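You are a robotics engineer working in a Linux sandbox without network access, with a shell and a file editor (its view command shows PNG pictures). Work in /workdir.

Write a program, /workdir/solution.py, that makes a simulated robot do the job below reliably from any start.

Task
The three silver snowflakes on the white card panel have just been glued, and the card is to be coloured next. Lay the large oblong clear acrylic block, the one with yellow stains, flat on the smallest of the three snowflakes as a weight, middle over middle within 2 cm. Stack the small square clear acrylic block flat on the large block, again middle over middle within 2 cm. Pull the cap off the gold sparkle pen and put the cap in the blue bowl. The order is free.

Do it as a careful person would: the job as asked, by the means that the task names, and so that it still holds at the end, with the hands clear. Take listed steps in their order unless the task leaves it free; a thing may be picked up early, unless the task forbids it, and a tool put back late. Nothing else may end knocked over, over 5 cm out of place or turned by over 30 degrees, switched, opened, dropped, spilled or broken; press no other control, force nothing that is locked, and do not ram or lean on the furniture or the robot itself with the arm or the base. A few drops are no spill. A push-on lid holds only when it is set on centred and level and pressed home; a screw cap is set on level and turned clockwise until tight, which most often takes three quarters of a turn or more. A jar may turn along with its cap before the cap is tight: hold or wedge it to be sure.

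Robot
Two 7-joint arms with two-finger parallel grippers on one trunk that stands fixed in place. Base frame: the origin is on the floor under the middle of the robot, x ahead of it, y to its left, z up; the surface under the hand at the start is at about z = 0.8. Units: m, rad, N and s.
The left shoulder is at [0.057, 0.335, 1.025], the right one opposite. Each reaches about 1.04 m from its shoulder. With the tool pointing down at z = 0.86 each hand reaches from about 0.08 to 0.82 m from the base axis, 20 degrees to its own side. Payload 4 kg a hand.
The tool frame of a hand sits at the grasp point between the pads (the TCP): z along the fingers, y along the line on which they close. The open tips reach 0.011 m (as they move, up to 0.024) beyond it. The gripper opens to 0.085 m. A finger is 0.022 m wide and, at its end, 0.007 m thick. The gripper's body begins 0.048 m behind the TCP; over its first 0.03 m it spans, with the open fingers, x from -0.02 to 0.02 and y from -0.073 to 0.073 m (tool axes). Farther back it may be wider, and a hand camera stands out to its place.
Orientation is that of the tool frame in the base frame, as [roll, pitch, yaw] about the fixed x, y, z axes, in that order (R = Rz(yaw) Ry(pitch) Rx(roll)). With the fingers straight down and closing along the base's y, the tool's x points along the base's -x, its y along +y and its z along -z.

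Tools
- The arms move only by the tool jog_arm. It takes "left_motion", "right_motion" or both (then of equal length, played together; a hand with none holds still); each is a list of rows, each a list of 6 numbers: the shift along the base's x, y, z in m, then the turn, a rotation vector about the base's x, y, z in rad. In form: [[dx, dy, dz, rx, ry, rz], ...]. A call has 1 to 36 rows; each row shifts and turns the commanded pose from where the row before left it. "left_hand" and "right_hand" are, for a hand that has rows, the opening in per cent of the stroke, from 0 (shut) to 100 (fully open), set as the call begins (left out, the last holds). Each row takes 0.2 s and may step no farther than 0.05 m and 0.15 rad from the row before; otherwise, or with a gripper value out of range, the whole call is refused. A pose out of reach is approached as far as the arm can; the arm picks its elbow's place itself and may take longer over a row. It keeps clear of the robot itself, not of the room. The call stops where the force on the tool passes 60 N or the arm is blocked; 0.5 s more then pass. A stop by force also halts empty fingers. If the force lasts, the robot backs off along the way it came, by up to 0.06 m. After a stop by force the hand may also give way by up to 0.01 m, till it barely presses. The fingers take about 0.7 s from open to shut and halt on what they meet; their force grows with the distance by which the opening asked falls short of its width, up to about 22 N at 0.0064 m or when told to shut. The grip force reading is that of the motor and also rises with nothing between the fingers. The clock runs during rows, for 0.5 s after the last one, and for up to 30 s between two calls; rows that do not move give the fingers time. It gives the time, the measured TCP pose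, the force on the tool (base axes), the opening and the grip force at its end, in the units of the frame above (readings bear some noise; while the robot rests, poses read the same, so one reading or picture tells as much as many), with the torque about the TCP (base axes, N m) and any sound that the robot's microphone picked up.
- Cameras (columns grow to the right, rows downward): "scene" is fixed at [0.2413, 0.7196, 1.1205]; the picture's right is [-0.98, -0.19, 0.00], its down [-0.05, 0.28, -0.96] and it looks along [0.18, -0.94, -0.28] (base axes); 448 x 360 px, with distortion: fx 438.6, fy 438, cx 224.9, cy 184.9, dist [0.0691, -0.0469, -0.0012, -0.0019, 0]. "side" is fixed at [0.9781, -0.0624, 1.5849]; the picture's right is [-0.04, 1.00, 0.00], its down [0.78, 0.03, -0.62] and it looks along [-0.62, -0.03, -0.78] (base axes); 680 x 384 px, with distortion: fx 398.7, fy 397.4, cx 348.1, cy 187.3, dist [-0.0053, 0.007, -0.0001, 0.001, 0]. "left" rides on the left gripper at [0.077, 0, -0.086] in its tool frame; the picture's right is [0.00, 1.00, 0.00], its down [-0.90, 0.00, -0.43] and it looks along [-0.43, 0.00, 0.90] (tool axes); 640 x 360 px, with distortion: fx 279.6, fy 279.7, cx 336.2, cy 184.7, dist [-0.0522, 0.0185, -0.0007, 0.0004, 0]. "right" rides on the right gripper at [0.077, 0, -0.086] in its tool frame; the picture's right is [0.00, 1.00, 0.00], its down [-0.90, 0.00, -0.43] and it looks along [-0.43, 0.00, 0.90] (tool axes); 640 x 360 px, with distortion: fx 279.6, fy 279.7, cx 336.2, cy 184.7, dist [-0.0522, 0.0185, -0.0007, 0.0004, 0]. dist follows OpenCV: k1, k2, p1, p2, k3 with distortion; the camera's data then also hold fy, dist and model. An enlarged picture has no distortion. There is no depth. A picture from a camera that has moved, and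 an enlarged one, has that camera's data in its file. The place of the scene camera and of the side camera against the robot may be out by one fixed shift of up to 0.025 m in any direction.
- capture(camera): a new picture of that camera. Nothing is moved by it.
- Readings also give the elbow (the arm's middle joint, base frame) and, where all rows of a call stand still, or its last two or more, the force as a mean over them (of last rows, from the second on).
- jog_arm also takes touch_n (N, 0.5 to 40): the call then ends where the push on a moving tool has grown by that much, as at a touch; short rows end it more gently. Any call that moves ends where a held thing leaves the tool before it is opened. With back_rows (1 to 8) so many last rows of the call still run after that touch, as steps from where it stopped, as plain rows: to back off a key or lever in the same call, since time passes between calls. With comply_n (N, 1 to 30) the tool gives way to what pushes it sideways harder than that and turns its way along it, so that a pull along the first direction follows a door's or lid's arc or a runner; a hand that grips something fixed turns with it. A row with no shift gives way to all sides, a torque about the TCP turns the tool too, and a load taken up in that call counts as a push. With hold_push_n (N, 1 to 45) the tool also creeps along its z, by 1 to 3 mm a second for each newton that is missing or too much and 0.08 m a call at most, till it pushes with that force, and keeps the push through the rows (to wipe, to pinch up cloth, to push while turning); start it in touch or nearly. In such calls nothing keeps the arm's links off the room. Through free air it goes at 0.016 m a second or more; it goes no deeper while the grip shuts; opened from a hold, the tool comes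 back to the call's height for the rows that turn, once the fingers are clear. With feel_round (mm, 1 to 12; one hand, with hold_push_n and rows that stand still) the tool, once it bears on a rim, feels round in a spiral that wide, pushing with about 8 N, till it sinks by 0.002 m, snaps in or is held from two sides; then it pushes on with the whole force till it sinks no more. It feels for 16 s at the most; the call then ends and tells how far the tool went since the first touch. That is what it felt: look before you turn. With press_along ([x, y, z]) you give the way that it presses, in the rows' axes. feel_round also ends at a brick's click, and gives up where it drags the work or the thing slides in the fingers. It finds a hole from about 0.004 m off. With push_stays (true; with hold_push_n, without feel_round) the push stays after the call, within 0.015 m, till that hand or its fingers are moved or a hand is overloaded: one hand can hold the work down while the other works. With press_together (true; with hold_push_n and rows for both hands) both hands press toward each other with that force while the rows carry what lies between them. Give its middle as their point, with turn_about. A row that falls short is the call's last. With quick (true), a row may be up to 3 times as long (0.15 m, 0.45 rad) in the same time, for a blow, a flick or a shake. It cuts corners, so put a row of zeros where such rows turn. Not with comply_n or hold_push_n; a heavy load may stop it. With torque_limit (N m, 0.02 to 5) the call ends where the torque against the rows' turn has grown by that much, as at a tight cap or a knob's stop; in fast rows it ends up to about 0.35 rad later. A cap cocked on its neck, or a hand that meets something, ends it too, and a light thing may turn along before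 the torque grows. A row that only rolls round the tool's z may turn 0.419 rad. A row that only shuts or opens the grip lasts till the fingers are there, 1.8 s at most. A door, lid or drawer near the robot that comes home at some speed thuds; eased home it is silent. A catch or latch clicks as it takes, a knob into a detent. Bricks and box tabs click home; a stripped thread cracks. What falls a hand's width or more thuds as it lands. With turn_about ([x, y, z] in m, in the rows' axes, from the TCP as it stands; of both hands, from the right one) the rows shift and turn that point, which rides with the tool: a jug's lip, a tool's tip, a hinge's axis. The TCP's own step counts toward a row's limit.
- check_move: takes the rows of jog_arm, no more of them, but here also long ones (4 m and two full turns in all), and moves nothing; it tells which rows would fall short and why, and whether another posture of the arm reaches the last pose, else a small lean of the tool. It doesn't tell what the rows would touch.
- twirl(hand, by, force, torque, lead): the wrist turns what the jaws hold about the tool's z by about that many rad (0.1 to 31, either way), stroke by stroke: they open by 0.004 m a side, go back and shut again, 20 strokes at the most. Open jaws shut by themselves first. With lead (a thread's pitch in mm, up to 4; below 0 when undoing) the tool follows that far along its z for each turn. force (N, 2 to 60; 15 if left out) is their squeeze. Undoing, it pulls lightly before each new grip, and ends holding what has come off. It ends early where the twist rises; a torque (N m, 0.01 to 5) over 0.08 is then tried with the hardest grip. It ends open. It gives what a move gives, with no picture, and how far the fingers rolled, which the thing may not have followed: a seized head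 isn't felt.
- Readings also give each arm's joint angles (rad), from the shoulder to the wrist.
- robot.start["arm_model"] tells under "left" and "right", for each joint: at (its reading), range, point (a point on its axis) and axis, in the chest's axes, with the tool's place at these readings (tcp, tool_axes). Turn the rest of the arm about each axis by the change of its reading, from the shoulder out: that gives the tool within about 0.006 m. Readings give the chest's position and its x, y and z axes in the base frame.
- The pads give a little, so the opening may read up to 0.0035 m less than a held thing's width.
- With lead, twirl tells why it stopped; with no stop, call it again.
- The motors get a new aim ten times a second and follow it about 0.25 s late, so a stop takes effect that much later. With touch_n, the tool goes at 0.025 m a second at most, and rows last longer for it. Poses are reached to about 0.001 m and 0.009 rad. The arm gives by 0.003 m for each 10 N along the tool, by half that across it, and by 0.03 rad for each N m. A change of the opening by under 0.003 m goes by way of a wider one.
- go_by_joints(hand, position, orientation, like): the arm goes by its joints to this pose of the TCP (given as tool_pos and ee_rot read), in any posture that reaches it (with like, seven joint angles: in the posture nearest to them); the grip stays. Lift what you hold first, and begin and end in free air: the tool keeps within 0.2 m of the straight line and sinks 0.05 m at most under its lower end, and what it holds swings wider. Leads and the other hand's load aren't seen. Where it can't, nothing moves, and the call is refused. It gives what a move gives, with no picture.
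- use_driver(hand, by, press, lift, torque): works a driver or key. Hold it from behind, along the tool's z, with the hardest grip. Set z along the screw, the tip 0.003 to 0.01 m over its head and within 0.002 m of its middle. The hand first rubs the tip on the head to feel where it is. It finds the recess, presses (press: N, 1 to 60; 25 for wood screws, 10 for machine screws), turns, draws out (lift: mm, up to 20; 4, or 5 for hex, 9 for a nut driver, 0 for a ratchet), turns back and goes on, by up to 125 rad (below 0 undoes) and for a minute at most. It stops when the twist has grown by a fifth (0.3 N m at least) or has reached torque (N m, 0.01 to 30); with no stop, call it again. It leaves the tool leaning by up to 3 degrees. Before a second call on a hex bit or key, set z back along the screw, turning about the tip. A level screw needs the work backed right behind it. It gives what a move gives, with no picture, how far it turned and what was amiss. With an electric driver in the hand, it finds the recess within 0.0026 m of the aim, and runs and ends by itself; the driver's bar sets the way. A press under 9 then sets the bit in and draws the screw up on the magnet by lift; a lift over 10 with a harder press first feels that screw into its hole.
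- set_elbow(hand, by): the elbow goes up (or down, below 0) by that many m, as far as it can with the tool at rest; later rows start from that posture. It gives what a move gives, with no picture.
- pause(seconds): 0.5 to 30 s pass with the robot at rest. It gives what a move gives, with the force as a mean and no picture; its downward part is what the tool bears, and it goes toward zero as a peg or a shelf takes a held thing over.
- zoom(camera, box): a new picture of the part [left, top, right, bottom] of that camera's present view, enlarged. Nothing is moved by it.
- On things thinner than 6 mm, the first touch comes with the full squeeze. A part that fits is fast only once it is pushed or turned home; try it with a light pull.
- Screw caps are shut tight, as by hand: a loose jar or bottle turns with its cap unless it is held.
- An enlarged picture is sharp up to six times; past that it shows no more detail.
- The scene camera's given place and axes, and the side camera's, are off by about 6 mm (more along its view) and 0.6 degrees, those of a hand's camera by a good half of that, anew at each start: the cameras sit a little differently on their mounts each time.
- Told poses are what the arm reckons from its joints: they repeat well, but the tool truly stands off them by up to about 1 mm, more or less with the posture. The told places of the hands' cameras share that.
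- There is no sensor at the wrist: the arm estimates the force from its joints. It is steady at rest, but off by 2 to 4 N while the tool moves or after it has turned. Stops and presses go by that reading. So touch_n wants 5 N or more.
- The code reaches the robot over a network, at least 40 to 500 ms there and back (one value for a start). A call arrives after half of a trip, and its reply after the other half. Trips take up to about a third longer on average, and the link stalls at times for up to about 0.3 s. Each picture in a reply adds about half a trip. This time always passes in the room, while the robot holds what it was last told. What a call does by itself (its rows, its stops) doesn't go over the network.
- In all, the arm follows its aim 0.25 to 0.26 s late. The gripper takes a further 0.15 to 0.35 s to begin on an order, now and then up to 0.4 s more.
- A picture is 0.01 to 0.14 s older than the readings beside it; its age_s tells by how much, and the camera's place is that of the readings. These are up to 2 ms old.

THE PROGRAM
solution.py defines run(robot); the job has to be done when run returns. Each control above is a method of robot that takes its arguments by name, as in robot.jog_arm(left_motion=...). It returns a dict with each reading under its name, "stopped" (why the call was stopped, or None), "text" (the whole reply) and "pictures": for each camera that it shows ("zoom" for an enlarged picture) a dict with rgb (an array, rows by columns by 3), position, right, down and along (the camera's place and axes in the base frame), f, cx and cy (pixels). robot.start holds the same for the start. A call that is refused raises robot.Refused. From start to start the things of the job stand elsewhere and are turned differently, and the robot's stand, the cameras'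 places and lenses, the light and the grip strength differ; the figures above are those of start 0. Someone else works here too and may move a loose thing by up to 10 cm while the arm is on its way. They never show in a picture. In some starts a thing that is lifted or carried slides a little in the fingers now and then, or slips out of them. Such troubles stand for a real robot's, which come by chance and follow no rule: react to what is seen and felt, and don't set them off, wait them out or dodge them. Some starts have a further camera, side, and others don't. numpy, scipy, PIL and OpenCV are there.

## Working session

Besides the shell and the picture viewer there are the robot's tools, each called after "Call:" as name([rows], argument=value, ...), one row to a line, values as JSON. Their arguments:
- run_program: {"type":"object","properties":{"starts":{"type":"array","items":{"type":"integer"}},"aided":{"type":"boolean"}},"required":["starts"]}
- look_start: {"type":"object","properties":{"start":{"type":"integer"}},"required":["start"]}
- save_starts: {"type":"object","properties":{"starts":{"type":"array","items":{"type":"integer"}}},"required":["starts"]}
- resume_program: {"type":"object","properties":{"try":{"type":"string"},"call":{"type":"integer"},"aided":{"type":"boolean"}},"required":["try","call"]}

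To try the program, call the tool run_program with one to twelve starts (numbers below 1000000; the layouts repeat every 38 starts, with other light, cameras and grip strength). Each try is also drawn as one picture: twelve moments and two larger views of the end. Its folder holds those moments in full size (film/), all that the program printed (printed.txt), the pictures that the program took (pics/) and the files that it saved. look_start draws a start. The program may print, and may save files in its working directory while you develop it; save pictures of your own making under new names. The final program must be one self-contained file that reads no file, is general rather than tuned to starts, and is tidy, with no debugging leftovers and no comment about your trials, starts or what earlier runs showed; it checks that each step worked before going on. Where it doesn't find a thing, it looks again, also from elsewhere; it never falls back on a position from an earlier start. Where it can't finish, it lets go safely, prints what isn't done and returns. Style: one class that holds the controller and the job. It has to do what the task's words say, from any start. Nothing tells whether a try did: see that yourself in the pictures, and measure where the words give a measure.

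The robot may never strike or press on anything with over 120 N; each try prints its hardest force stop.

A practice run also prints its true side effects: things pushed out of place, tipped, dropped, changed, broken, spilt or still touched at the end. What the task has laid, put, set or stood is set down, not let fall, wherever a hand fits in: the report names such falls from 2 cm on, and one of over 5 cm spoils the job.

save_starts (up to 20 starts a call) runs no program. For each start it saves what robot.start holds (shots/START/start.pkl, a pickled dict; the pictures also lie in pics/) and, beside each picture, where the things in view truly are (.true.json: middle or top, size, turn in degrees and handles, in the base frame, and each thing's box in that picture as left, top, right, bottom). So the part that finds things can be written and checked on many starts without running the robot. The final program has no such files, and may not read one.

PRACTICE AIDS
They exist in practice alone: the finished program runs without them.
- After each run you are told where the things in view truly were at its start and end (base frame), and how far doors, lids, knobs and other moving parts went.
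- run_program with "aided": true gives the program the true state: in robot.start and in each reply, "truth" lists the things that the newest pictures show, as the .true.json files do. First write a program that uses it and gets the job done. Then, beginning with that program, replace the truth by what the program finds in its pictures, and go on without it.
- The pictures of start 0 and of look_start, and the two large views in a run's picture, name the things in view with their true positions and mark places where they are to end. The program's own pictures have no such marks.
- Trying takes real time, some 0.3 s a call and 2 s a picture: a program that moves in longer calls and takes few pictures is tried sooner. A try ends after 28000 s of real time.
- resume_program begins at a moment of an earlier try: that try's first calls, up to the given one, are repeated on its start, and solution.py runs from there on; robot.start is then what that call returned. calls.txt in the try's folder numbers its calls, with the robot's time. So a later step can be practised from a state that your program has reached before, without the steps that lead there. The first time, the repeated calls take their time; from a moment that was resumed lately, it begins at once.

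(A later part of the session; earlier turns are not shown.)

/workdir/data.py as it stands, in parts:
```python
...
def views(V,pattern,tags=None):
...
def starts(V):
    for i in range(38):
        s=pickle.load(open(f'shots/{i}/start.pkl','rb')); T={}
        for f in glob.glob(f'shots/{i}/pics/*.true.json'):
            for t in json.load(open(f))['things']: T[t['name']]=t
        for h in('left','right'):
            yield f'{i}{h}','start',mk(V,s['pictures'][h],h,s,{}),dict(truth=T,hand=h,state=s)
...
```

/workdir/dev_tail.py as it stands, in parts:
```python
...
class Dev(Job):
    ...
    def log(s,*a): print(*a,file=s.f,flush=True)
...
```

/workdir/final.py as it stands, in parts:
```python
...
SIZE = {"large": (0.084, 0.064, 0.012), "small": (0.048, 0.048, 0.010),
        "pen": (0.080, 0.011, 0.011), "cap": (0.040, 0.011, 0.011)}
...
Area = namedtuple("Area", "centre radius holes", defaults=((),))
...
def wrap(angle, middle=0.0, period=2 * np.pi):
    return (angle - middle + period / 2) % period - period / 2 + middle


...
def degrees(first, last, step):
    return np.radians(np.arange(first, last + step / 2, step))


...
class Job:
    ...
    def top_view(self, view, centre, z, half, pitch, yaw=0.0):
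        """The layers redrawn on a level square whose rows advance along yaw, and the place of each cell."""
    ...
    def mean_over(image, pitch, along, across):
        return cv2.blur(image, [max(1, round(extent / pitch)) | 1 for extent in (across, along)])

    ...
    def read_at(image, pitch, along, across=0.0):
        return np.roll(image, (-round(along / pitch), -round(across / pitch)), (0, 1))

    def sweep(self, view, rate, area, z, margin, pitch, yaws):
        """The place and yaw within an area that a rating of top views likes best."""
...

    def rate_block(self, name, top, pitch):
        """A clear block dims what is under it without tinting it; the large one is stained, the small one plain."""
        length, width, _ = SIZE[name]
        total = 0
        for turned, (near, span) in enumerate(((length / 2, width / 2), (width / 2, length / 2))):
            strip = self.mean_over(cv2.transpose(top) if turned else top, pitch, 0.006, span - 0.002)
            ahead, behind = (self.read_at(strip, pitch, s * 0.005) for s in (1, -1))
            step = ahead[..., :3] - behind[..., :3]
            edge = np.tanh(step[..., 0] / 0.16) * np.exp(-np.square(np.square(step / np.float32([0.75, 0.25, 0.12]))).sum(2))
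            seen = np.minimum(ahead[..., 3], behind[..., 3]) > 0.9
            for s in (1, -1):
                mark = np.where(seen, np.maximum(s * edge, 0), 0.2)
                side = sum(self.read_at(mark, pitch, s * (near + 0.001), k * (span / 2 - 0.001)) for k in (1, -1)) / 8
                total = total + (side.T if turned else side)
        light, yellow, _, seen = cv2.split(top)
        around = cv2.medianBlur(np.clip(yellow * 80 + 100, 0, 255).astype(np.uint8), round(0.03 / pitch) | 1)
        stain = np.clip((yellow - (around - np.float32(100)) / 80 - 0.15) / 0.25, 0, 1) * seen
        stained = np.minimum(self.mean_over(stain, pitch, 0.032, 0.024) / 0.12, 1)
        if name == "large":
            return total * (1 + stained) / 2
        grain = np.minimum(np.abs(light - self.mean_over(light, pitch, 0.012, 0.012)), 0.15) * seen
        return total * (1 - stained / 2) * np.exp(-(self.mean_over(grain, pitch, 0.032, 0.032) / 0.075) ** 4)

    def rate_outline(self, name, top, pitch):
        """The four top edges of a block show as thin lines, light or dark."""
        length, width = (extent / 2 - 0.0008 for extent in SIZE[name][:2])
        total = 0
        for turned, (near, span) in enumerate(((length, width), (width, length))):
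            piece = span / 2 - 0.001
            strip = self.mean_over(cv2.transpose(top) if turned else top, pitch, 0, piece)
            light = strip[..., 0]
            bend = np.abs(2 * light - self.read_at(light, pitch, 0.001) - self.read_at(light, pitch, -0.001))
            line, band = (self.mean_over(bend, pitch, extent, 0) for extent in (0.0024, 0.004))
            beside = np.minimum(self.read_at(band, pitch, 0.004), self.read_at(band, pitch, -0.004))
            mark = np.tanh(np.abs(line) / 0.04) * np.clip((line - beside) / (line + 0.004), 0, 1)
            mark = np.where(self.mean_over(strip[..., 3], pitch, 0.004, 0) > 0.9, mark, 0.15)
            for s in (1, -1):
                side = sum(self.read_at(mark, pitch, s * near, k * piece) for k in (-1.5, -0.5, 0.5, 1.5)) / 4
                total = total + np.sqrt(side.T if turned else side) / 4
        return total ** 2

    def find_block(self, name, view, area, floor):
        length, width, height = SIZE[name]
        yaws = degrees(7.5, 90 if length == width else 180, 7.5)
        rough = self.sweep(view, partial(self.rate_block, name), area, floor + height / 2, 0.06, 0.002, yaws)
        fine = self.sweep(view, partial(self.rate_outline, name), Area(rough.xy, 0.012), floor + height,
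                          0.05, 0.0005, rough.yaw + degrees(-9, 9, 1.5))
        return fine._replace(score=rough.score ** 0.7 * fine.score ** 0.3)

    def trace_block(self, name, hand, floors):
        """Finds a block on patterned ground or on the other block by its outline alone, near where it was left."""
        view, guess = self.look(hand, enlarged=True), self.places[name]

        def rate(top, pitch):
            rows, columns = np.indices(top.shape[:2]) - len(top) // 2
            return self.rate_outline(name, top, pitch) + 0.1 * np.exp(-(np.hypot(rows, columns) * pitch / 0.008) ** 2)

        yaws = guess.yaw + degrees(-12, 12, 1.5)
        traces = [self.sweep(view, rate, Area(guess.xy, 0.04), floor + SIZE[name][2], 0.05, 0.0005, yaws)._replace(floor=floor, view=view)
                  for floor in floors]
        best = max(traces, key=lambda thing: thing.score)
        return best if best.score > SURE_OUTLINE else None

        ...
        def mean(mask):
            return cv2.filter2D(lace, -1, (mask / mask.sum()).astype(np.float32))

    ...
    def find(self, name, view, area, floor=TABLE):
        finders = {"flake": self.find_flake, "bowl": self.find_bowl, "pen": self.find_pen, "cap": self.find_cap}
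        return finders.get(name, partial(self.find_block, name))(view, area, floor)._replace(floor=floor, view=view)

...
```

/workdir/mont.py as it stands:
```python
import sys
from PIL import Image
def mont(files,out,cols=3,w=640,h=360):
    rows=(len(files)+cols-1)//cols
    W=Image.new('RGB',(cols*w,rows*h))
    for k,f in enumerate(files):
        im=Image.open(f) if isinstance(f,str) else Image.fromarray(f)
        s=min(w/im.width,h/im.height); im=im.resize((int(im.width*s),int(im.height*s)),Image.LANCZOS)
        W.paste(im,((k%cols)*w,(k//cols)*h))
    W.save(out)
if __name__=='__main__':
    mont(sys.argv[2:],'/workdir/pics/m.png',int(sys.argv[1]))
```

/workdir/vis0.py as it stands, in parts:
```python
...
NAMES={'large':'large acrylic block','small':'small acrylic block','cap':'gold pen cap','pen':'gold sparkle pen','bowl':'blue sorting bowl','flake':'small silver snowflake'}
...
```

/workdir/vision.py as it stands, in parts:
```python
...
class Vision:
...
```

View /workdir/pics/m.png

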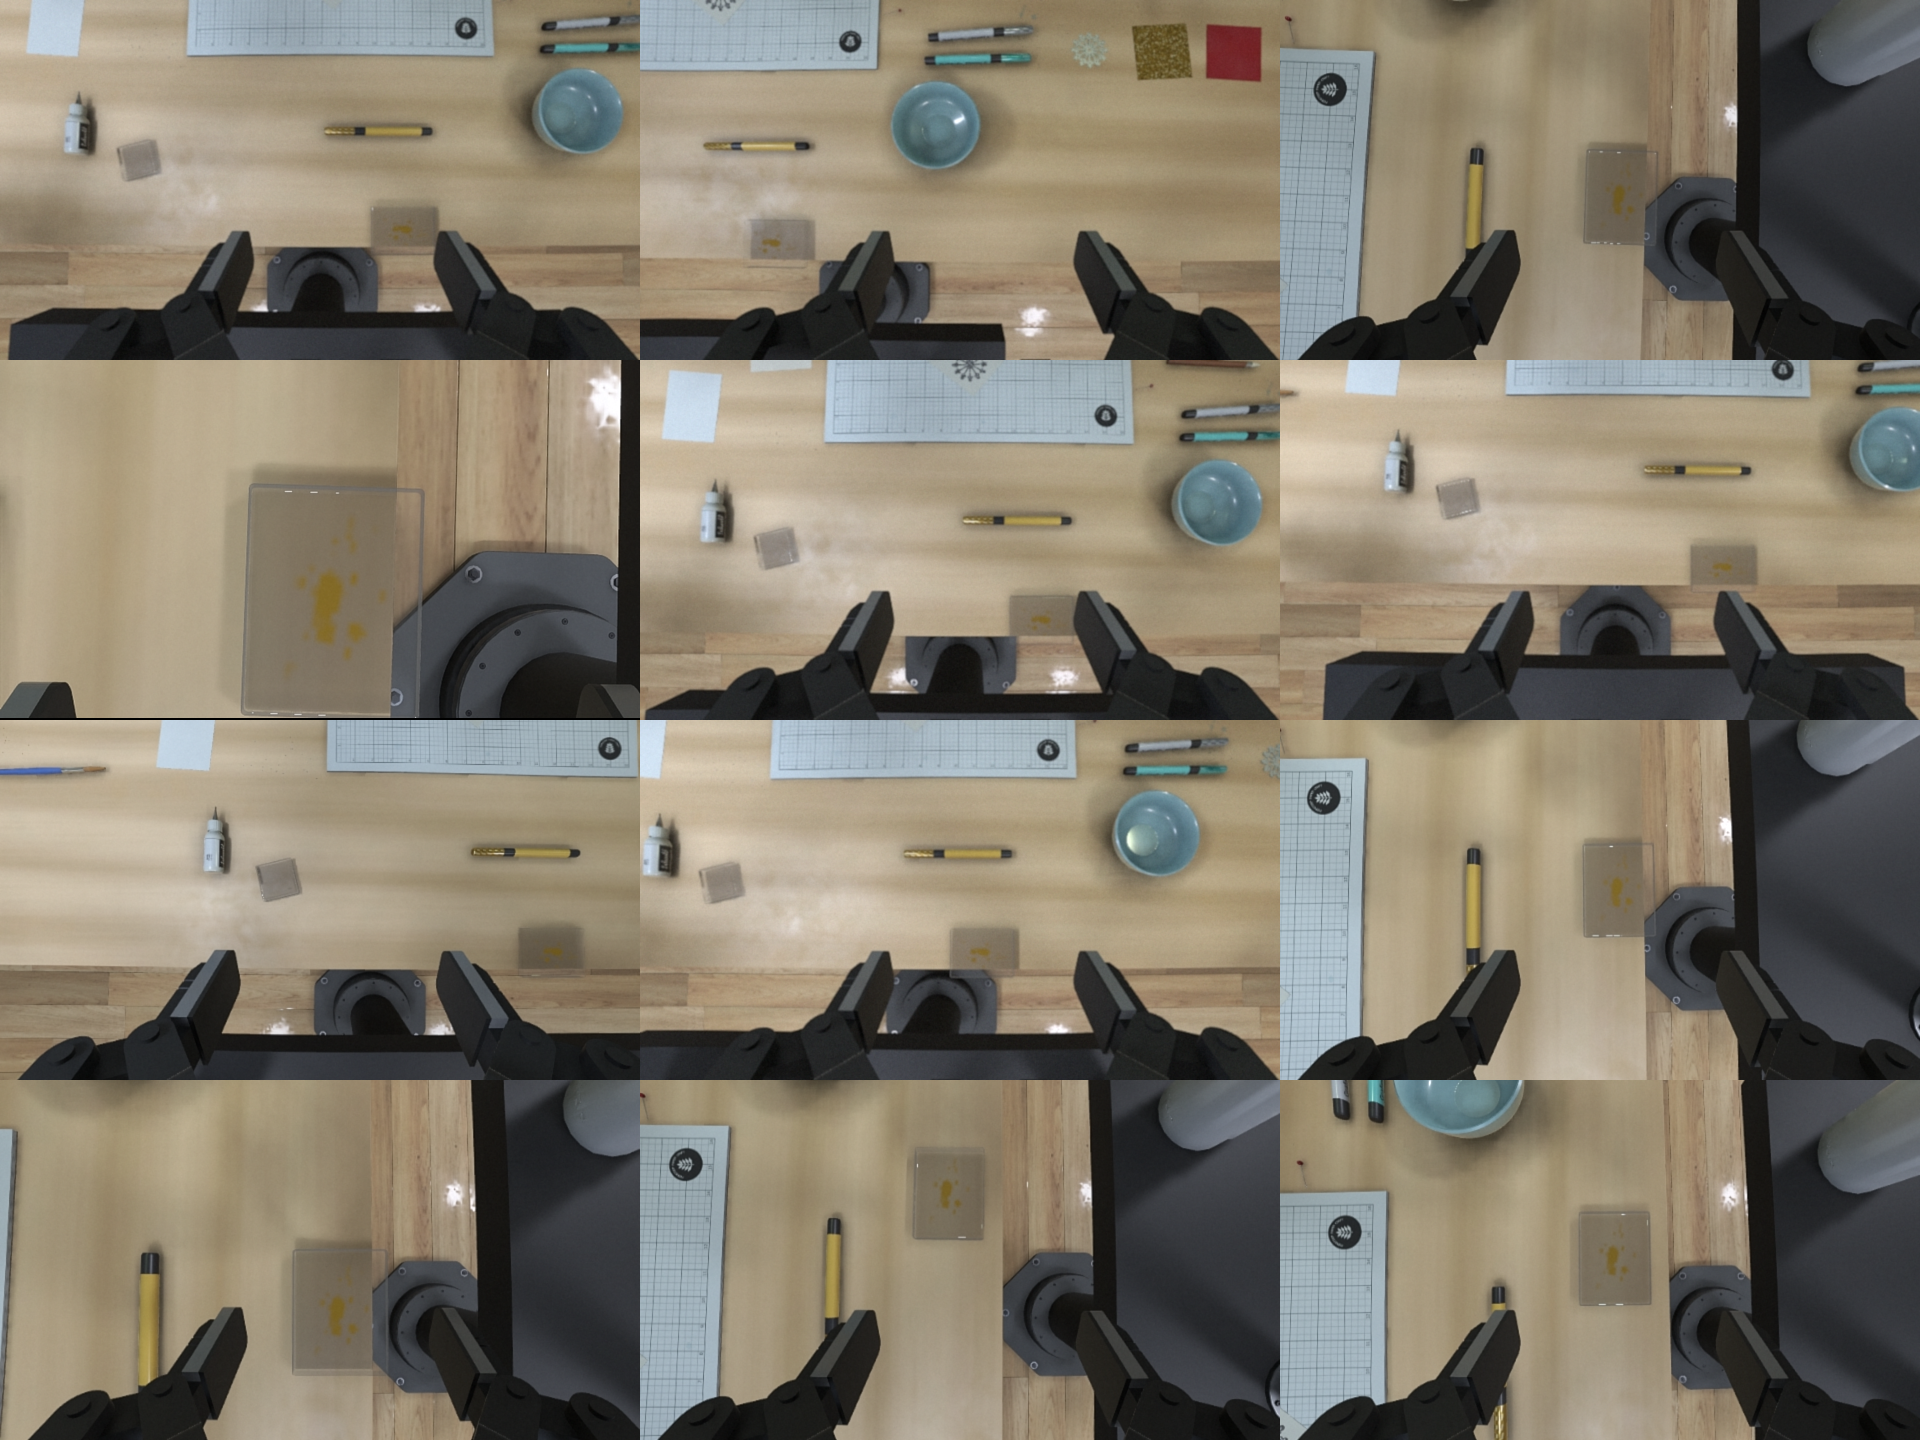

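```bash
cd /workdir; python3 - <<'E'
s=open('final.py').read()
a=s.index('    def rate_block'); b=s.index('    def rate_outline')
s=s[:a]+'''    def dimming(self, name, top, pitch):
        """How well the ground under a block's shape is dimmed, without being tinted, along all four sides."""
        length, width, _ = SIZE[name]
        total = 0
        for turned, (near, span) in enumerate(((length / 2, width / 2), (width / 2, length / 2))):
            strip = self.mean_over(cv2.transpose(top) if turned else top, pitch, 0.006, span - 0.002)
            ahead, behind = (self.read_at(strip, pitch, s * 0.005) for s in (1, -1))
            step = ahead[..., :3] - behind[..., :3]
            edge = np.tanh(step[..., 0] / 0.16) * np.exp(-np.square(np.square(step / np.float32([0.75, 0.25, 0.12]))).sum(2))
            seen = np.minimum(ahead[..., 3], behind[..., 3]) > 0.9
            for s in (1, -1):
                mark = np.where(seen, np.maximum(s * edge, 0), 0.2)
                side = sum(self.read_at(mark, pitch, s * (near + 0.001), k * (span / 2 - 0.001)) for k in (1, -1)) / 8
                total = total + (side.T if turned else side)
        return total

    def rate_large(self, top, pitch):
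        """A dimmed oblong with an oblong yellow stain in its middle."""
        core, spot = (self.mean_over(top, pitch, *extent) for extent in ((0.02, 0.007), (0.006, 0.006)))
        beside = np.maximum(*(self.read_at(core[..., 1], pitch, 0, s * 0.013) for s in (1, -1)))
        beyond = np.maximum(*(self.read_at(spot[..., 1], pitch, s * 0.019) for s in (1, -1)))
        stain = np.tanh(np.maximum(core[..., 1] - np.maximum(beside, beyond), 0) / 0.4) * (core[..., 3] > 0.9)
        return np.sqrt(stain * self.dimming("large", top, pitch))

    def rate_small(self, top, pitch):
        """A dimmed square that is plain inside."""
        detail = np.abs(top - self.mean_over(top, pitch, 0.012, 0.012))[..., :2].sum(2)
        grain = self.mean_over(np.minimum(detail, 0.2) * top[..., 3], pitch, 0.032, 0.032)
        return self.dimming("small", top, pitch) * np.exp(-(grain / 0.09) ** 4)

'''+s[b:]
a=s.index('    def find_block'); b=s.index('    def trace_block')
s=s[:a]+'''    def find_block(self, name, view, area, floor):
        top = floor + SIZE[name][2]
        if name == "large":
            rough, play = self.sweep(view, self.rate_large, area, top, 0.06, 0.002, degrees(7.5, 180, 7.5)), 0.005
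        else:
            rough, play = self.sweep(view, self.rate_small, area, (floor + top) / 2, 0.05, 0.002, degrees(7.5, 90, 7.5)), 0.012
        fine = self.sweep(view, partial(self.rate_outline, name), Area(rough.xy, play), top, 0.05, 0.0005, rough.yaw + degrees(-12, 12, 1.5))
        return fine._replace(score=rough.score ** 0.7 * fine.score ** 0.3)

'''+s[b:]
open('final.py','w').write(s)
E
cat > cache.py <<'E'
import pickle,itertools
from vision import *
from data import *
V=Vision(); out=[]
for f,tag,view,v in itertools.chain(views(V,'runs/006_start[1234578]'),starts(V)):
    out.append(dict({k:x for k,x in view.items() if k not in('layers','soft','blur')},free=view['layers'][...,3]>0,truth=v['truth'],tag=tag,file=f))
pickle.dump(out,open('old_views.pkl','wb'))
E
cat > ev.py <<'E'
import pickle,glob,re,numpy as np,sys,collections
import final
from final import Job,Area,unit,wrap
from vis0 import NAMES
np.set_printoptions(precision=1,suppress=True,linewidth=200)
class R: start={}
J=Job(R)
def prep(v):
    v=dict(v); r,g,b=np.log(v['rgb'].astype(np.float32)+6).transpose(2,0,1)
    v['layers']=np.dstack([(r+g+b)/3,(r+g)/2-b,r-g,v['free'].astype(np.float32)]); return v
def new(pattern):
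    for f in sorted(glob.glob(pattern+'/view_*.pkl')):
        v=pickle.load(open(f,'rb')); z=v['position'][2]
        v['tag']='zoom' if 'dist' not in v else 'far' if z>1.1 else 'hover' if z>1.03 else 'low'; v['file']=f; yield v
def old(): return pickle.load(open('old_views.pkl','rb'))
def visible(v,t,half): return J.top_view(v,np.array(t['centre'][:2]),t['centre'][2],half,.002)[0][...,3].mean()
if __name__=='__main__':
    n=sys.argv[1]; Rr=collections.defaultdict(list)
    vs=[v for v in old() if v['tag'] in('survey','card','start','large_high','large_low','small_high','small_low','large_laid','small_short','small_laid','pen_high','cap_high')] if sys.argv[2]=='old' else new(sys.argv[2])
    for v in vs:
        if v['tag']=='zoom' or NAMES[n] not in v['truth']: continue
        v=prep(v); t=v['truth'][NAMES[n]]; c=np.array(t['centre'][:2]); wide=v['position'][2]>1.1
        if t['foot_top_z'][0]>.81: c=c+9
        cen=v['position'][:2]+v['along'][:2]*.3*wide; rad=.34 if wide else .13
        r=J.find(n,v,Area(cen,rad),.804 if t['foot_top_z'][0]>.803 and t['foot_top_z'][0]<.81 else .8)
        e=np.linalg.norm(r.xy-c)*1000; vis=visible(v,t,.03) if np.linalg.norm(c-cen)<rad else 0
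        k='ok' if e<20 else 'MISS' if vis>.97 else 'false'
        if k=='ok' and vis<.97: k='part'
        ey=abs(np.degrees(wrap(r.yaw-np.radians(t['yaw']),0,np.pi if n=='large' else np.pi/2)))
        if k=='MISS' or (k=='false' and r.score>.55) or (k=='ok' and (r.score<.55 or (not wide and (e>5 or ey>4)))): print(k,v['file'],v['tag'],round(r.score,2),r.xy*1000,c*1000,round(ey))
        Rr[('wide' if wide else v['tag'] if k!='false' else 'near',k)].append([r.score*100,min(e,999),ey])
    for k,r in sorted(Rr.items()): print(n,str(k).ljust(28),len(r),'min',np.min(r,0),'med',np.median(r,0),'max',np.max(r,0))
E
export OMP_NUM_THREADS=1 OPENBLAS_NUM_THREADS=1
python3 cache.py; (python3 ev.py large old > o1.txt 2>&1; python3 ev.py large runs/007_start0 >> o1.txt 2>&1) & (python3 ev.py small old > o2.txt 2>&1;  python3 ev.py small runs/007_start0 >> o2.txt 2>&1); wait; cat o1.txt o2.txt
```

```text
ok runs/006_start4/view_016_small_short.pkl small_short 0.63 [773.4 -65.5] [769. -66.] 4
ok runs/006_start7/view_000_survey.pkl survey 0.49 [483.1 -24.6] [478. -31.] 3
ok 1right start 0.54 [393.4 134. ] [397. 134.] 0
ok 2right start 0.46 [424.8  88.6] [426.  96.] 2
ok 4right start 0.51 [ 377.1 -193.4] [ 377. -190.] 2
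ok 5left start 0.47 [ 402.5 -144.7] [ 404. -145.] 0
ok 6left start 0.46 [577.9 243.7] [581. 240.] 0
ok 9right start 0.54 [404.5 169.3] [408. 165.] 2
ok 10left start 0.48 [ 361.1 -133.9] [ 361. -143.] 2
ok 10right start 0.52 [ 358.4 -143.7] [ 361. -143.] 2
ok 11right start 0.54 [419.7 181.7] [422. 188.] 0
ok 13right start 0.53 [404.7 117.1] [408. 116.] 2
ok 17left start 0.47 [478.6 -28.7] [486. -31.] 0
ok 19right start 0.51 [478.1 -38.2] [480. -37.] 3
ok 20left start 0.53 [ 401.8 -140.9] [ 402. -152.] 0
MISS 22right start 0.32 [455.8 -88.7] [350. 167.] 33
ok 25left start 0.48 [ 467.6 -145.2] [ 469. -147.] 0
ok 28right start 0.38 [410.2 210. ] [408. 206.] 0
ok 31right start 0.48 [425.7  53.8] [428.  58.] 0
ok 35right start 0.54 [ 384.8 -116.8] [ 385. -114.] 2
ok 36right start 0.49 [393. 236.] [398. 238.] 0
large ('large_high', 'ok')         11 min [66.5  0.5  0. ] med [80.   1.8  0. ] max [84.9  4.2  0.5]
large ('large_laid', 'ok')         7 min [77.4  1.4  0. ] med [80.7  2.4  0.5] max [82.1  2.6  1.5]
large ('large_low', 'ok')          9 min [63.5  0.8  0. ] med [79.8  1.6  0. ] max [87.5  4.6  0.5]
large ('large_low', 'part')        1 min [61.   7.4  0. ] med [61.   7.4  0. ] max [61.   7.4  0. ]
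large ('near', 'false')            44 min [ 6.7 82.6  4. ] med [ 22.7 282.9  41. ] max [ 39.2 508.8  88.5]
large ('small_laid', 'ok')         7 min [74.8  0.3  0. ] med [77.3  3.2  0.5] max [80.   3.4  1.5]
large ('small_short', 'ok')        7 min [62.6  1.4  0. ] med [74.5  2.1  0. ] max [76.1  4.4  4. ]
large ('start', 'ok')              2 min [67.7  0.8  0. ] med [71.9  2.3  0. ] max [76.1  3.8  0. ]
large ('wide', 'MISS')             1 min [ 32.  276.7  33. ] med [ 32.  276.7  33. ] max [ 32.  276.7  33. ]
large ('wide', 'false')            31 min [20.1 95.5 21. ] med [ 32.3 152.9  34.5] max [ 47.6 637.1  90. ]
large ('wide', 'ok')               42 min [37.6  1.1  0. ] med [56.6  3.5  0. ] max [81.  11.1  3. ]
large ('wide', 'part')             9 min [34.4  1.2  0. ] med [50.3  4.3  0. ] max [51.4  9.8  3. ]
ok runs/007_start0/view_003.pkl far 0.46 [ 326.  -141.9] [ 323. -145.] 2
ok runs/007_start0/view_004.pkl far 0.35 [ 326.9 -152.1] [ 323. -145.] 3
ok runs/007_start0/view_011.pkl far 0.46 [ 326.5 -142.8] [ 323. -145.] 0
ok runs/007_start0/view_017.pkl far 0.35 [ 326.4 -153.5] [ 323. -145.] 3
ok runs/007_start0/view_019.pkl far 0.47 [ 325.3 -135.5] [ 323. -145.] 2
ok runs/007_start0/view_021.pkl far 0.49 [ 326.2 -143.3] [ 323. -145.] 0
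large ('hover', 'ok')              9 min [67.   1.2  0. ] med [78.9  2.6  0.5] max [84.1  3.5  1.5]
large ('low', 'ok')                3 min [69.   1.2  0. ] med [71.3  1.3  0.5] max [78.8  1.6  1.5]
large ('near', 'false')            12 min [ 11.5 277.8   0. ] med [ 30.2 375.8  29.8] max [ 40.6 999.   65. ]
large ('wide', 'false')            12 min [ 18.1 135.2   3. ] med [ 31.3 158.   35.2] max [ 39.  609.1  85.5]
large ('wide', 'ok')               6 min [34.7  3.6  0. ] med [46.3  6.2  1.5] max [48.8  9.8  3. ]
large ('wide', 'part')             2 min [36.6  3.7  0. ] med [39.6  4.3  0.8] max [42.5  5.   1.5]
ok runs/006_start1/view_003_large_high.pkl large_high 0.73 [292.2 200.2] [284. 199.] 2
ok runs/006_start1/view_004_large_low.pkl large_low 0.83 [291.1 195.6] [284. 199.] 0
ok runs/006_start2/view_005_large_high.pkl large_high 0.82 [508.2  80.7] [514.  85.] 0
ok runs/006_start2/view_006_large_low.pkl large_low 0.86 [506.   80.7] [514.  85.] 0
false runs/006_start4/view_004_large_low.pkl large_low 0.56 [ 313.6 -178.5] [402. 179.] 4
MISS 11right start 0.39 [ 790.5 -235.6] [377.  89.] 11
MISS 12left start 0.42 [344.2 -25. ] [ 459. -134.] 7
ok 15left start 0.85 [446.2 133.2] [447. 126.] 1
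small ('large_high', 'ok')         2 min [72.9  7.3  0. ] med [77.3  7.8  0.8] max [81.7  8.2  1.5]
small ('large_high', 'part')       2 min [57.7  1.8  1. ] med [62.1  2.6  1.3] max [66.4  3.3  1.5]
small ('large_low', 'ok')          2 min [82.9  7.8  0. ] med [84.5  8.5  0. ] max [86.1  9.1  0. ]
small ('large_low', 'part')        3 min [40.5  3.1  0.5] med [47.5  5.2  1.5] max [64.4  8.9 43.5]
small ('near', 'false')            61 min [ 30.9 134.3   2.5] med [ 39.3 463.4  21. ] max [ 56.3 999.   44. ]
small ('small_high', 'ok')         8 min [80.7  1.1  0. ] med [87.8  2.   0.5] max [91.4  4.6  1.5]
small ('small_low', 'ok')          8 min [78.9  0.4  0. ] med [86.6  2.4  0.5] max [91.8  4.3  3. ]
small ('start', 'ok')              1 min [85.   7.2  1. ] med [85.   7.2  1. ] max [85.   7.2  1. ]
small ('start', 'part')            1 min [28.5  7.1 10. ] med [28.5  7.1 10. ] max [28.5  7.1 10. ]
small ('wide', 'MISS')             2 min [ 39.1 158.3   7. ] med [ 40.3 342.    8.8] max [ 41.5 525.7  10.5]
small ('wide', 'false')            33 min [ 29.9 169.2   1.5] med [ 41.4 513.   27. ] max [ 55.  739.5  44.5]
small ('wide', 'ok')               43 min [56.7  0.6  0. ] med [72.8  3.6  0.5] max [83.5 14.9  4. ]
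small ('wide', 'part')             5 min [52.8  2.2  0. ] med [58.9  7.6  1.5] max [81.4 15.7  3. ]
false runs/007_start0/view_021.pkl far 0.57 [241.2 -90.5] [417. 218.] 17
small ('hover', 'ok')              1 min [82.1  2.   0.5] med [82.1  2.   0.5] max [82.1  2.   0.5]
small ('low', 'ok')                1 min [78.8  3.1  0.5] med [78.8  3.1  0.5] max [78.8  3.1  0.5]
small ('near', 'false')            22 min [ 29.4 336.1   0.5] med [ 44.4 999.   19.5] max [ 53.6 999.   44. ]
small ('wide', 'false')            10 min [ 30.2 355.1   2. ] med [ 40.8 538.6  21. ] max [ 56.8 672.6  35. ]
small ('wide', 'ok')               8 min [56.2  1.   0.5] med [76.6  2.3  0.7] max [81.   5.7  2. ]
small ('wide', 'part')             2 min [72.1  7.7  0.5] med [72.6  8.3  0.5] max [73.1  8.9  0.5]
```

```bash
cd /workdir && wc -l final.py dev_tail.py && sed -n 1,330p final.py
```

```text
  715 final.py
   64 dev_tail.py
  779 total
"""Weights the smallest snowflake with two acrylic blocks and puts the gold pen's cap in the blue bowl.

Everything is found with the hand cameras, by matching shapes in top views of the table. A hand's
attitude is an azimuth (the way its fingers point and its camera stands out) and a lean from the vertical.
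"""
import itertools
from collections import namedtuple
from functools import partial

import cv2
import numpy as np
from scipy.spatial.transform import Rotation

SIDE = {"left": 1, "right": -1}
OTHER = {"left": "right", "right": "left"}
SHOULDER = np.array([0.057, 0.335, 1.025])
UPPER_ARM, FOREARM, HAND = 0.4208, 0.3143, 0.3095
STROKE = 0.085
LEAN = np.radians(28)  # the hand camera then looks straight down
PEN_LEAN = np.radians(33)  # leaves room between two hands that face each other
PAD_AHEAD = 0.0035  # from the TCP to the part of the leaning pads that grips a flat thing
ROOM = 0.016  # how much wider than a thing the fingers open round it
TOUCH = 6
MOUNT_SHIFTS = np.stack(np.meshgrid(*[np.linspace(-0.0105, 0.0105, 29)] * 3), -1).reshape(-1, 3)
ENLARGED = [208, 100, 464, 244]

TABLE = 0.8
HOVER = 0.95
CARRY = 0.047  # just over the bowl's rim, so that a thing that slips does not fall far
PARK = (0.38, 0.45, 1.06)
VIEWPOINTS = [("left", 0.56, 0.22, 1.04), ("left", 0.34, 0.22, 1.06),
              ("right", 0.58, -0.1, 1.04), ("right", 0.34, -0.06, 1.06), ("right", 0.36, -0.42, 1.06)]

SIZE = {"large": (0.084, 0.064, 0.012), "small": (0.048, 0.048, 0.010),
        "pen": (0.080, 0.011, 0.011), "cap": (0.040, 0.011, 0.011)}
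SEAT = {"flake": TABLE + 0.004, "large": TABLE + 0.016, "bowl": TABLE + 0.0075}
BARREL_GRIP, CAP_GRIP, PULL = -0.033, 0.076, 0.06  # along the pen, from the middle of its barrel
CLOSE_ENOUGH = {"large": 0.011, "small": 0.011, "cap": 0.04}
SURE = {"large": 0.55, "small": 0.62, "pen": 0.6, "cap": 0.65, "bowl": 0.5, "flake": 0.55}
LIKELY = 0.75  # the share of a sure score that makes a match worth a closer look
SURE_OUTLINE = 0.67
ATTEMPTS = 8

Thing = namedtuple("Thing", "xy yaw score floor view", defaults=(0.0, TABLE, None))
Area = namedtuple("Area", "centre radius holes", defaults=((),))
Grasp = namedtuple("Grasp", "hand azimuth final_azimuth")


def unit(angle):
    return np.array([np.cos(angle), np.sin(angle)])


def wrap(angle, middle=0.0, period=2 * np.pi):
    return (angle - middle + period / 2) % period - period / 2 + middle


def gap(one, other):
    return np.linalg.norm(one.xy - other.xy)


def degrees(first, last, step):
    return np.radians(np.arange(first, last + step / 2, step))


def attitude(azimuth, lean):
    return Rotation.from_euler("ZY", [azimuth, -lean]).as_matrix() @ np.diag([1.0, -1.0, -1.0])


def tip_length(opening):
    """How far the finger tips reach beyond the TCP; they advance on an arc as they close."""
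    return np.sqrt(0.05715 ** 2 - (opening / 2 - 0.0049) ** 2) - 0.0324


class Job:
    def __init__(self, robot):
        self.robot = robot
        self.state = robot.start
        self.lean = dict.fromkeys(SIDE, LEAN)
        self.backdrop = dict.fromkeys(SIDE, 0)
        self.mount_shift = dict.fromkeys(SIDE, np.zeros(3))
        self.places = {}
        self.doubted = {}
        self.overview = []
        self.surveys = 0
        self.pattern = None

    # ---- The arms

    def position(self, hand):
        return np.array(self.state[hand + "_tool_pos"])

    def axes(self, hand):
        return Rotation.from_euler("xyz", self.state[hand + "_ee_rot"]).as_matrix()

    def azimuth(self, hand):
        axes = self.axes(hand)
        return np.arctan2(axes[0, 1], -axes[1, 1])

    def opening(self, hand):
        return self.state[hand + "_opening"]

    def holds(self, hand, name):
        return abs(self.opening(hand) - SIZE[name][1]) < 0.005

    def tip_drop(self, hand, opening):
        """How far the lowest corner of the fingers lies under the TCP."""
        return tip_length(opening) * np.cos(self.lean[hand]) + 0.011 * np.sin(self.lean[hand])

    def grip_height(self, hand, name, floor=TABLE):
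        return floor + 0.002 + self.tip_drop(hand, SIZE[name][1])

    @staticmethod
    def posture(hand, position, azimuth, lean=LEAN):
        """The joint angles that reach a pose with the elbow straight up."""
        side, axes = SIDE[hand], attitude(azimuth, lean)
        wrist = position - HAND * axes[:, 2] - SHOULDER * [1, side, 1]
        reach, heading = np.linalg.norm(wrist), np.arctan2(wrist[1], wrist[0])
        bend = np.arccos(np.clip((reach ** 2 - UPPER_ARM ** 2 - FOREARM ** 2) / (2 * UPPER_ARM * FOREARM), -1, 1))
        pitch = np.arccos(wrist[2] / reach) - np.arctan2(FOREARM * np.sin(bend), UPPER_ARM + FOREARM * np.cos(bend))
        tool = Rotation.from_euler("ZY", [heading, pitch + bend]).as_matrix().T @ axes
        roll, flex, twist = np.arctan2(tool[1, 2], tool[0, 2]), np.arccos(tool[2, 2]), np.arctan2(tool[2, 1], -tool[2, 0])
        return np.array([-side * heading, pitch, 0.0, bend, side * roll, flex, wrap(side * twist + np.pi)])

    def strain(self, hand, xy, z, azimuth):
        """Small for an easy pose, over 1 near a joint's end or a singular posture."""
        _, _, _, bend, roll, flex, twist = self.posture(hand, np.r_[xy, z], azimuth)
        return ((bend - 1.45) / 0.85) ** 6 + (roll / 1.8) ** 4 + ((flex - 1.05) / 0.8) ** 6 + (twist / 2.4) ** 6 + (twist / 4) ** 2

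    def jog(self, hand, xy=None, z=None, azimuth=None, opening=None, step=0.04, **guard):
        """Moves a hand in a straight line and tells whether it got there."""
        start = self.position(hand)
        goal = np.r_[start[:2] if xy is None else xy, start[2] if z is None else z]
        axes = attitude(self.azimuth(hand) if azimuth is None else azimuth, self.lean[hand])
        turn = Rotation.from_matrix(axes @ self.axes(hand).T).as_rotvec()
        rows = min(36, int(max(np.linalg.norm(goal - start) / step, np.linalg.norm(turn) / 0.1)) + 1)
        order = {hand + "_motion": [(np.r_[goal - start, turn] / rows).tolist()] * rows}
        if opening is not None:
            order[hand + "_hand"] = 100 * opening / STROKE
        self.state = self.robot.jog_arm(**order, **guard)
        return not self.state["stopped"] and np.linalg.norm(self.position(hand) - goal) < 0.005

    def grip(self, hand, opening):
        self.state = self.robot.jog_arm(**{hand + "_motion": [[0.0] * 6] * 4, hand + "_hand": 100 * max(opening, 0) / STROKE})

    def rise(self, hand):
        """Takes an empty hand straight up, clear of everything on the table, and opens it there."""
        if self.position(hand)[2] < TABLE + 0.08:
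            self.jog(hand, z=TABLE + 0.09, step=0.012)
        if self.position(hand)[2] < HOVER - 0.02 or self.opening(hand) < STROKE - 0.002:
            self.jog(hand, z=HOVER, opening=STROKE, step=0.015)

    def travel(self, hand, xy, z, azimuth, lean=LEAN):
        """Takes an empty hand to a pose high over the table, in an easy posture."""
        self.rise(hand)
        self.lean[hand] = lean
        goal = np.r_[xy, z]
        try:
            self.state = self.robot.go_by_joints(
                hand=hand, position=goal.tolist(), like=self.posture(hand, goal, azimuth, lean).tolist(),
                orientation=Rotation.from_matrix(attitude(azimuth, lean)).as_euler("xyz").tolist())
        except self.robot.Refused:
            self.jog(hand, xy, z, azimuth)

    def park(self, hand):
        goal = np.array(PARK) * [1, SIDE[hand], 1]
        if np.linalg.norm(self.position(hand) - goal) > 0.02:
            self.travel(hand, goal[:2], goal[2], 0.0)

    # ---- Pictures

    def look(self, hand, enlarged=False):
        """A picture with the camera's corrected place and the layers lightness, yellowness, redness and seen."""
        if enlarged:
            view = dict(self.robot.zoom(camera=hand, box=ENLARGED)["pictures"]["zoom"])
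        else:
            view = dict(self.robot.capture(camera=hand)["pictures"][hand])
            if self.opening(hand) > STROKE - 0.0003:
                self.calibrate(hand, view)
        view["position"] = view["position"] + self.axes(hand) @ self.mount_shift[hand]
        red, green, blue = np.log(view["rgb"].astype(np.float32) + 6).transpose(2, 0, 1)
        view["layers"] = np.dstack([(red + green + blue) / 3, (red + green) / 2 - blue, red - green, self.past_fingers(hand, view)])
        return view

    @staticmethod
    def project(view, points):
        offset = points - view["position"]
        depth = np.maximum(offset @ view["along"], 1e-3)
        x, y = (np.clip(offset @ view[axis] / depth, -2, 2) for axis in ("right", "down"))
        k1, k2, p1, p2, k3 = view.get("dist", np.zeros(5))
        r = x * x + y * y
        gain = 1 + r * (k1 + r * (k2 + r * k3))
        u = view["f"] * (x * gain + 2 * p1 * x * y + p2 * (r + 2 * x * x)) + view["cx"]
        v = view.get("fy", view["f"]) * (y * gain + p1 * (r + 2 * y * y) + 2 * p2 * x * y) + view["cy"]
        return u.astype(np.float32), v.astype(np.float32)

    def calibrate(self, hand, view):
        """Finds how far the camera sits off its told place, from the outline of the open fingers."""
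        self.backdrop[hand] = np.maximum(self.backdrop[hand], view["rgb"].mean(2, dtype=np.float32))
        light = cv2.GaussianBlur(np.log(self.backdrop[hand] + 8), (0, 0), 0.7)
        tip, half = tip_length(STROKE), STROKE / 2
        corners = np.array([[0.011, half + 0.006, tip], [0.011, half, tip], [-0.011, half, tip], [-0.011, half, tip - 0.025]])
        rim = np.concatenate([np.linspace(a, b, 10)[1:-1] for a, b in zip(corners, corners[1:])])
        outward = np.repeat([[1, 0, 1], [0, -1, 1], [-1, -1, 0]], 8, axis=0) * 0.00056
        samples = []
        for points in (rim + outward, rim - outward):
            points = np.r_[points, points * [1, -1, 1]] - MOUNT_SHIFTS[:, None]
            samples.append(cv2.remap(light, *self.project(view, points @ self.axes(hand).T + self.position(hand)), cv2.INTER_LINEAR))
        contrast = np.tanh(samples[0] - samples[1]).mean(1) - (np.linalg.norm(MOUNT_SHIFTS, axis=1) / 0.04) ** 2
        self.mount_shift[hand] = MOUNT_SHIFTS[contrast.argmax()]

    def past_fingers(self, hand, view):
        """1 where the picture shows the room, 0 where it shows the hand's own fingers."""
        tip, half = tip_length(self.opening(hand)), self.opening(hand) / 2
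        finger = [(tip, half, half + 0.007, 0.011), (tip - 0.02, half, half + 0.016, 0.011), (tip - 0.038, half, half + 0.024, 0.012)]
        link = [(tip - 0.04, half, half + 0.026, 0.014), (-0.052, half / 2 + 0.004, 0.073, 0.018)]
        free = np.ones(view["rgb"].shape[:2], np.uint8)
        for part, side in itertools.product((finger, link), (1, -1)):
            points = np.array([(s * x, side * y, z) for z, inner, outer, x in part for y in (inner, outer) for s in (1, -1)])
            pixels = np.stack(self.project(view, points @ self.axes(hand).T + self.position(hand)), -1)
            cv2.fillConvexPoly(free, cv2.convexHull(pixels.round().astype(np.int32)), 0)
        return cv2.erode(free, np.ones((7, 7), np.uint8)).astype(np.float32)

    def top_view(self, view, centre, z, half, pitch, yaw=0.0):
        """The layers redrawn on a level square whose rows advance along yaw, and the place of each cell."""
        steps = np.arange(-round(half / pitch), round(half / pitch) + 1) * pitch
        xy = centre + steps[:, None, None] * unit(yaw) + steps[None, :, None] * unit(yaw + np.pi / 2)
        u, v = self.project(view, np.dstack([xy, np.full(xy.shape[:2], z)]))
        blur = max(0.4, 0.4 * pitch * view["f"] / (view["position"][2] - z))
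        if view.get("blur") != blur:
            view["blur"], view["soft"] = blur, cv2.GaussianBlur(view["layers"], (0, 0), blur)
        top = cv2.remap(view["soft"], u, v, cv2.INTER_LINEAR, borderMode=cv2.BORDER_REPLICATE)
        rows, columns = view["rgb"].shape[:2]
        top[..., 3] = (top[..., 3] > 0.9) & (u > 0) & (u < columns - 1) & (v > 0) & (v < rows - 1)
        return top, xy

    @staticmethod
    def mean_over(image, pitch, along, across):
        return cv2.blur(image, [max(1, round(extent / pitch)) | 1 for extent in (across, along)])

    @staticmethod
    def read_at(image, pitch, along, across=0.0):
        return np.roll(image, (-round(along / pitch), -round(across / pitch)), (0, 1))

    def sweep(self, view, rate, area, z, margin, pitch, yaws):
        """The place and yaw within an area that a rating of top views likes best."""
        best = Thing(area.centre, 0.0)
        for yaw in yaws:
            top, xy = self.top_view(view, area.centre, z, area.radius + margin, pitch, yaw)
            score = rate(top, pitch) * (np.linalg.norm(xy - area.centre, axis=2) <= area.radius)
            for centre, radius in area.holes:
                score *= np.linalg.norm(xy - centre, axis=2) > radius
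            cell = np.unravel_index(score.argmax(), score.shape)
            if score[cell] > best.score:
                best = Thing(xy[cell], yaw, float(score[cell]))
        return best

    # ---- The things

    def dimming(self, name, top, pitch):
        """How well the ground under a block's shape is dimmed, without being tinted, along all four sides."""
        length, width, _ = SIZE[name]
        total = 0
        for turned, (near, span) in enumerate(((length / 2, width / 2), (width / 2, length / 2))):
            strip = self.mean_over(cv2.transpose(top) if turned else top, pitch, 0.006, span - 0.002)
            ahead, behind = (self.read_at(strip, pitch, s * 0.005) for s in (1, -1))
            step = ahead[..., :3] - behind[..., :3]
            edge = np.tanh(step[..., 0] / 0.16) * np.exp(-np.square(np.square(step / np.float32([0.75, 0.25, 0.12]))).sum(2))
            seen = np.minimum(ahead[..., 3], behind[..., 3]) > 0.9
            for s in (1, -1):
                mark = np.where(seen, np.maximum(s * edge, 0), 0.2)
                side = sum(self.read_at(mark, pitch, s * (near + 0.001), k * (span / 2 - 0.001)) for k in (1, -1)) / 8
                total = total + (side.T if turned else side)
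        return total

    def rate_large(self, top, pitch):
        """A dimmed oblong with an oblong yellow stain in its middle."""
        core, spot = (self.mean_over(top, pitch, *extent) for extent in ((0.02, 0.007), (0.006, 0.006)))
        beside = np.maximum(*(self.read_at(core[..., 1], pitch, 0, s * 0.013) for s in (1, -1)))
        beyond = np.maximum(*(self.read_at(spot[..., 1], pitch, s * 0.019) for s in (1, -1)))
        stain = np.tanh(np.maximum(core[..., 1] - np.maximum(beside, beyond), 0) / 0.4) * (core[..., 3] > 0.9)
        return np.sqrt(stain * self.dimming("large", top, pitch))

    def rate_small(self, top, pitch):
        """A dimmed square that is plain inside."""
        detail = np.abs(top - self.mean_over(top, pitch, 0.012, 0.012))[..., :2].sum(2)
        grain = self.mean_over(np.minimum(detail, 0.2) * top[..., 3], pitch, 0.032, 0.032)
        return self.dimming("small", top, pitch) * np.exp(-(grain / 0.09) ** 4)

    def rate_outline(self, name, top, pitch):
        """The four top edges of a block show as thin lines, light or dark."""
        length, width = (extent / 2 - 0.0008 for extent in SIZE[name][:2])
        total = 0
        for turned, (near, span) in enumerate(((length, width), (width, length))):
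            piece = span / 2 - 0.001
            strip = self.mean_over(cv2.transpose(top) if turned else top, pitch, 0, piece)
            light = strip[..., 0]
            bend = np.abs(2 * light - self.read_at(light, pitch, 0.001) - self.read_at(light, pitch, -0.001))
            line, band = (self.mean_over(bend, pitch, extent, 0) for extent in (0.0024, 0.004))
            beside = np.minimum(self.read_at(band, pitch, 0.004), self.read_at(band, pitch, -0.004))
            mark = np.tanh(np.abs(line) / 0.04) * np.clip((line - beside) / (line + 0.004), 0, 1)
            mark = np.where(self.mean_over(strip[..., 3], pitch, 0.004, 0) > 0.9, mark, 0.15)
            for s in (1, -1):
                side = sum(self.read_at(mark, pitch, s * near, k * piece) for k in (-1.5, -0.5, 0.5, 1.5)) / 4
                total = total + np.sqrt(side.T if turned else side) / 4
        return total ** 2

    def find_block(self, name, view, area, floor):
        top = floor + SIZE[name][2]
        if name == "large":
            rough, play = self.sweep(view, self.rate_large, area, top, 0.06, 0.002, degrees(7.5, 180, 7.5)), 0.005
        else:
            rough, play = self.sweep(view, self.rate_small, area, (floor + top) / 2, 0.05, 0.002, degrees(7.5, 90, 7.5)), 0.012
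        fine = self.sweep(view, partial(self.rate_outline, name), Area(rough.xy, play), top, 0.05, 0.0005, rough.yaw + degrees(-12, 12, 1.5))
        return fine._replace(score=rough.score ** 0.7 * fine.score ** 0.3)

    def trace_block(self, name, hand, floors):
        """Finds a block on patterned ground or on the other block by its outline alone, near where it was left."""
        view, guess = self.look(hand, enlarged=True), self.places[name]

        def rate(top, pitch):
            rows, columns = np.indices(top.shape[:2]) - len(top) // 2
            return self.rate_outline(name, top, pitch) + 0.1 * np.exp(-(np.hypot(rows, columns) * pitch / 0.008) ** 2)

        yaws = guess.yaw + degrees(-12, 12, 1.5)
        traces = [self.sweep(view, rate, Area(guess.xy, 0.04), floor + SIZE[name][2], 0.05, 0.0005, yaws)._replace(floor=floor, view=view)
                  for floor in floors]
        best = max(traces, key=lambda thing: thing.score)
        return best if best.score > SURE_OUTLINE else None

    def against_flanks(self, top, pitch, length):
```

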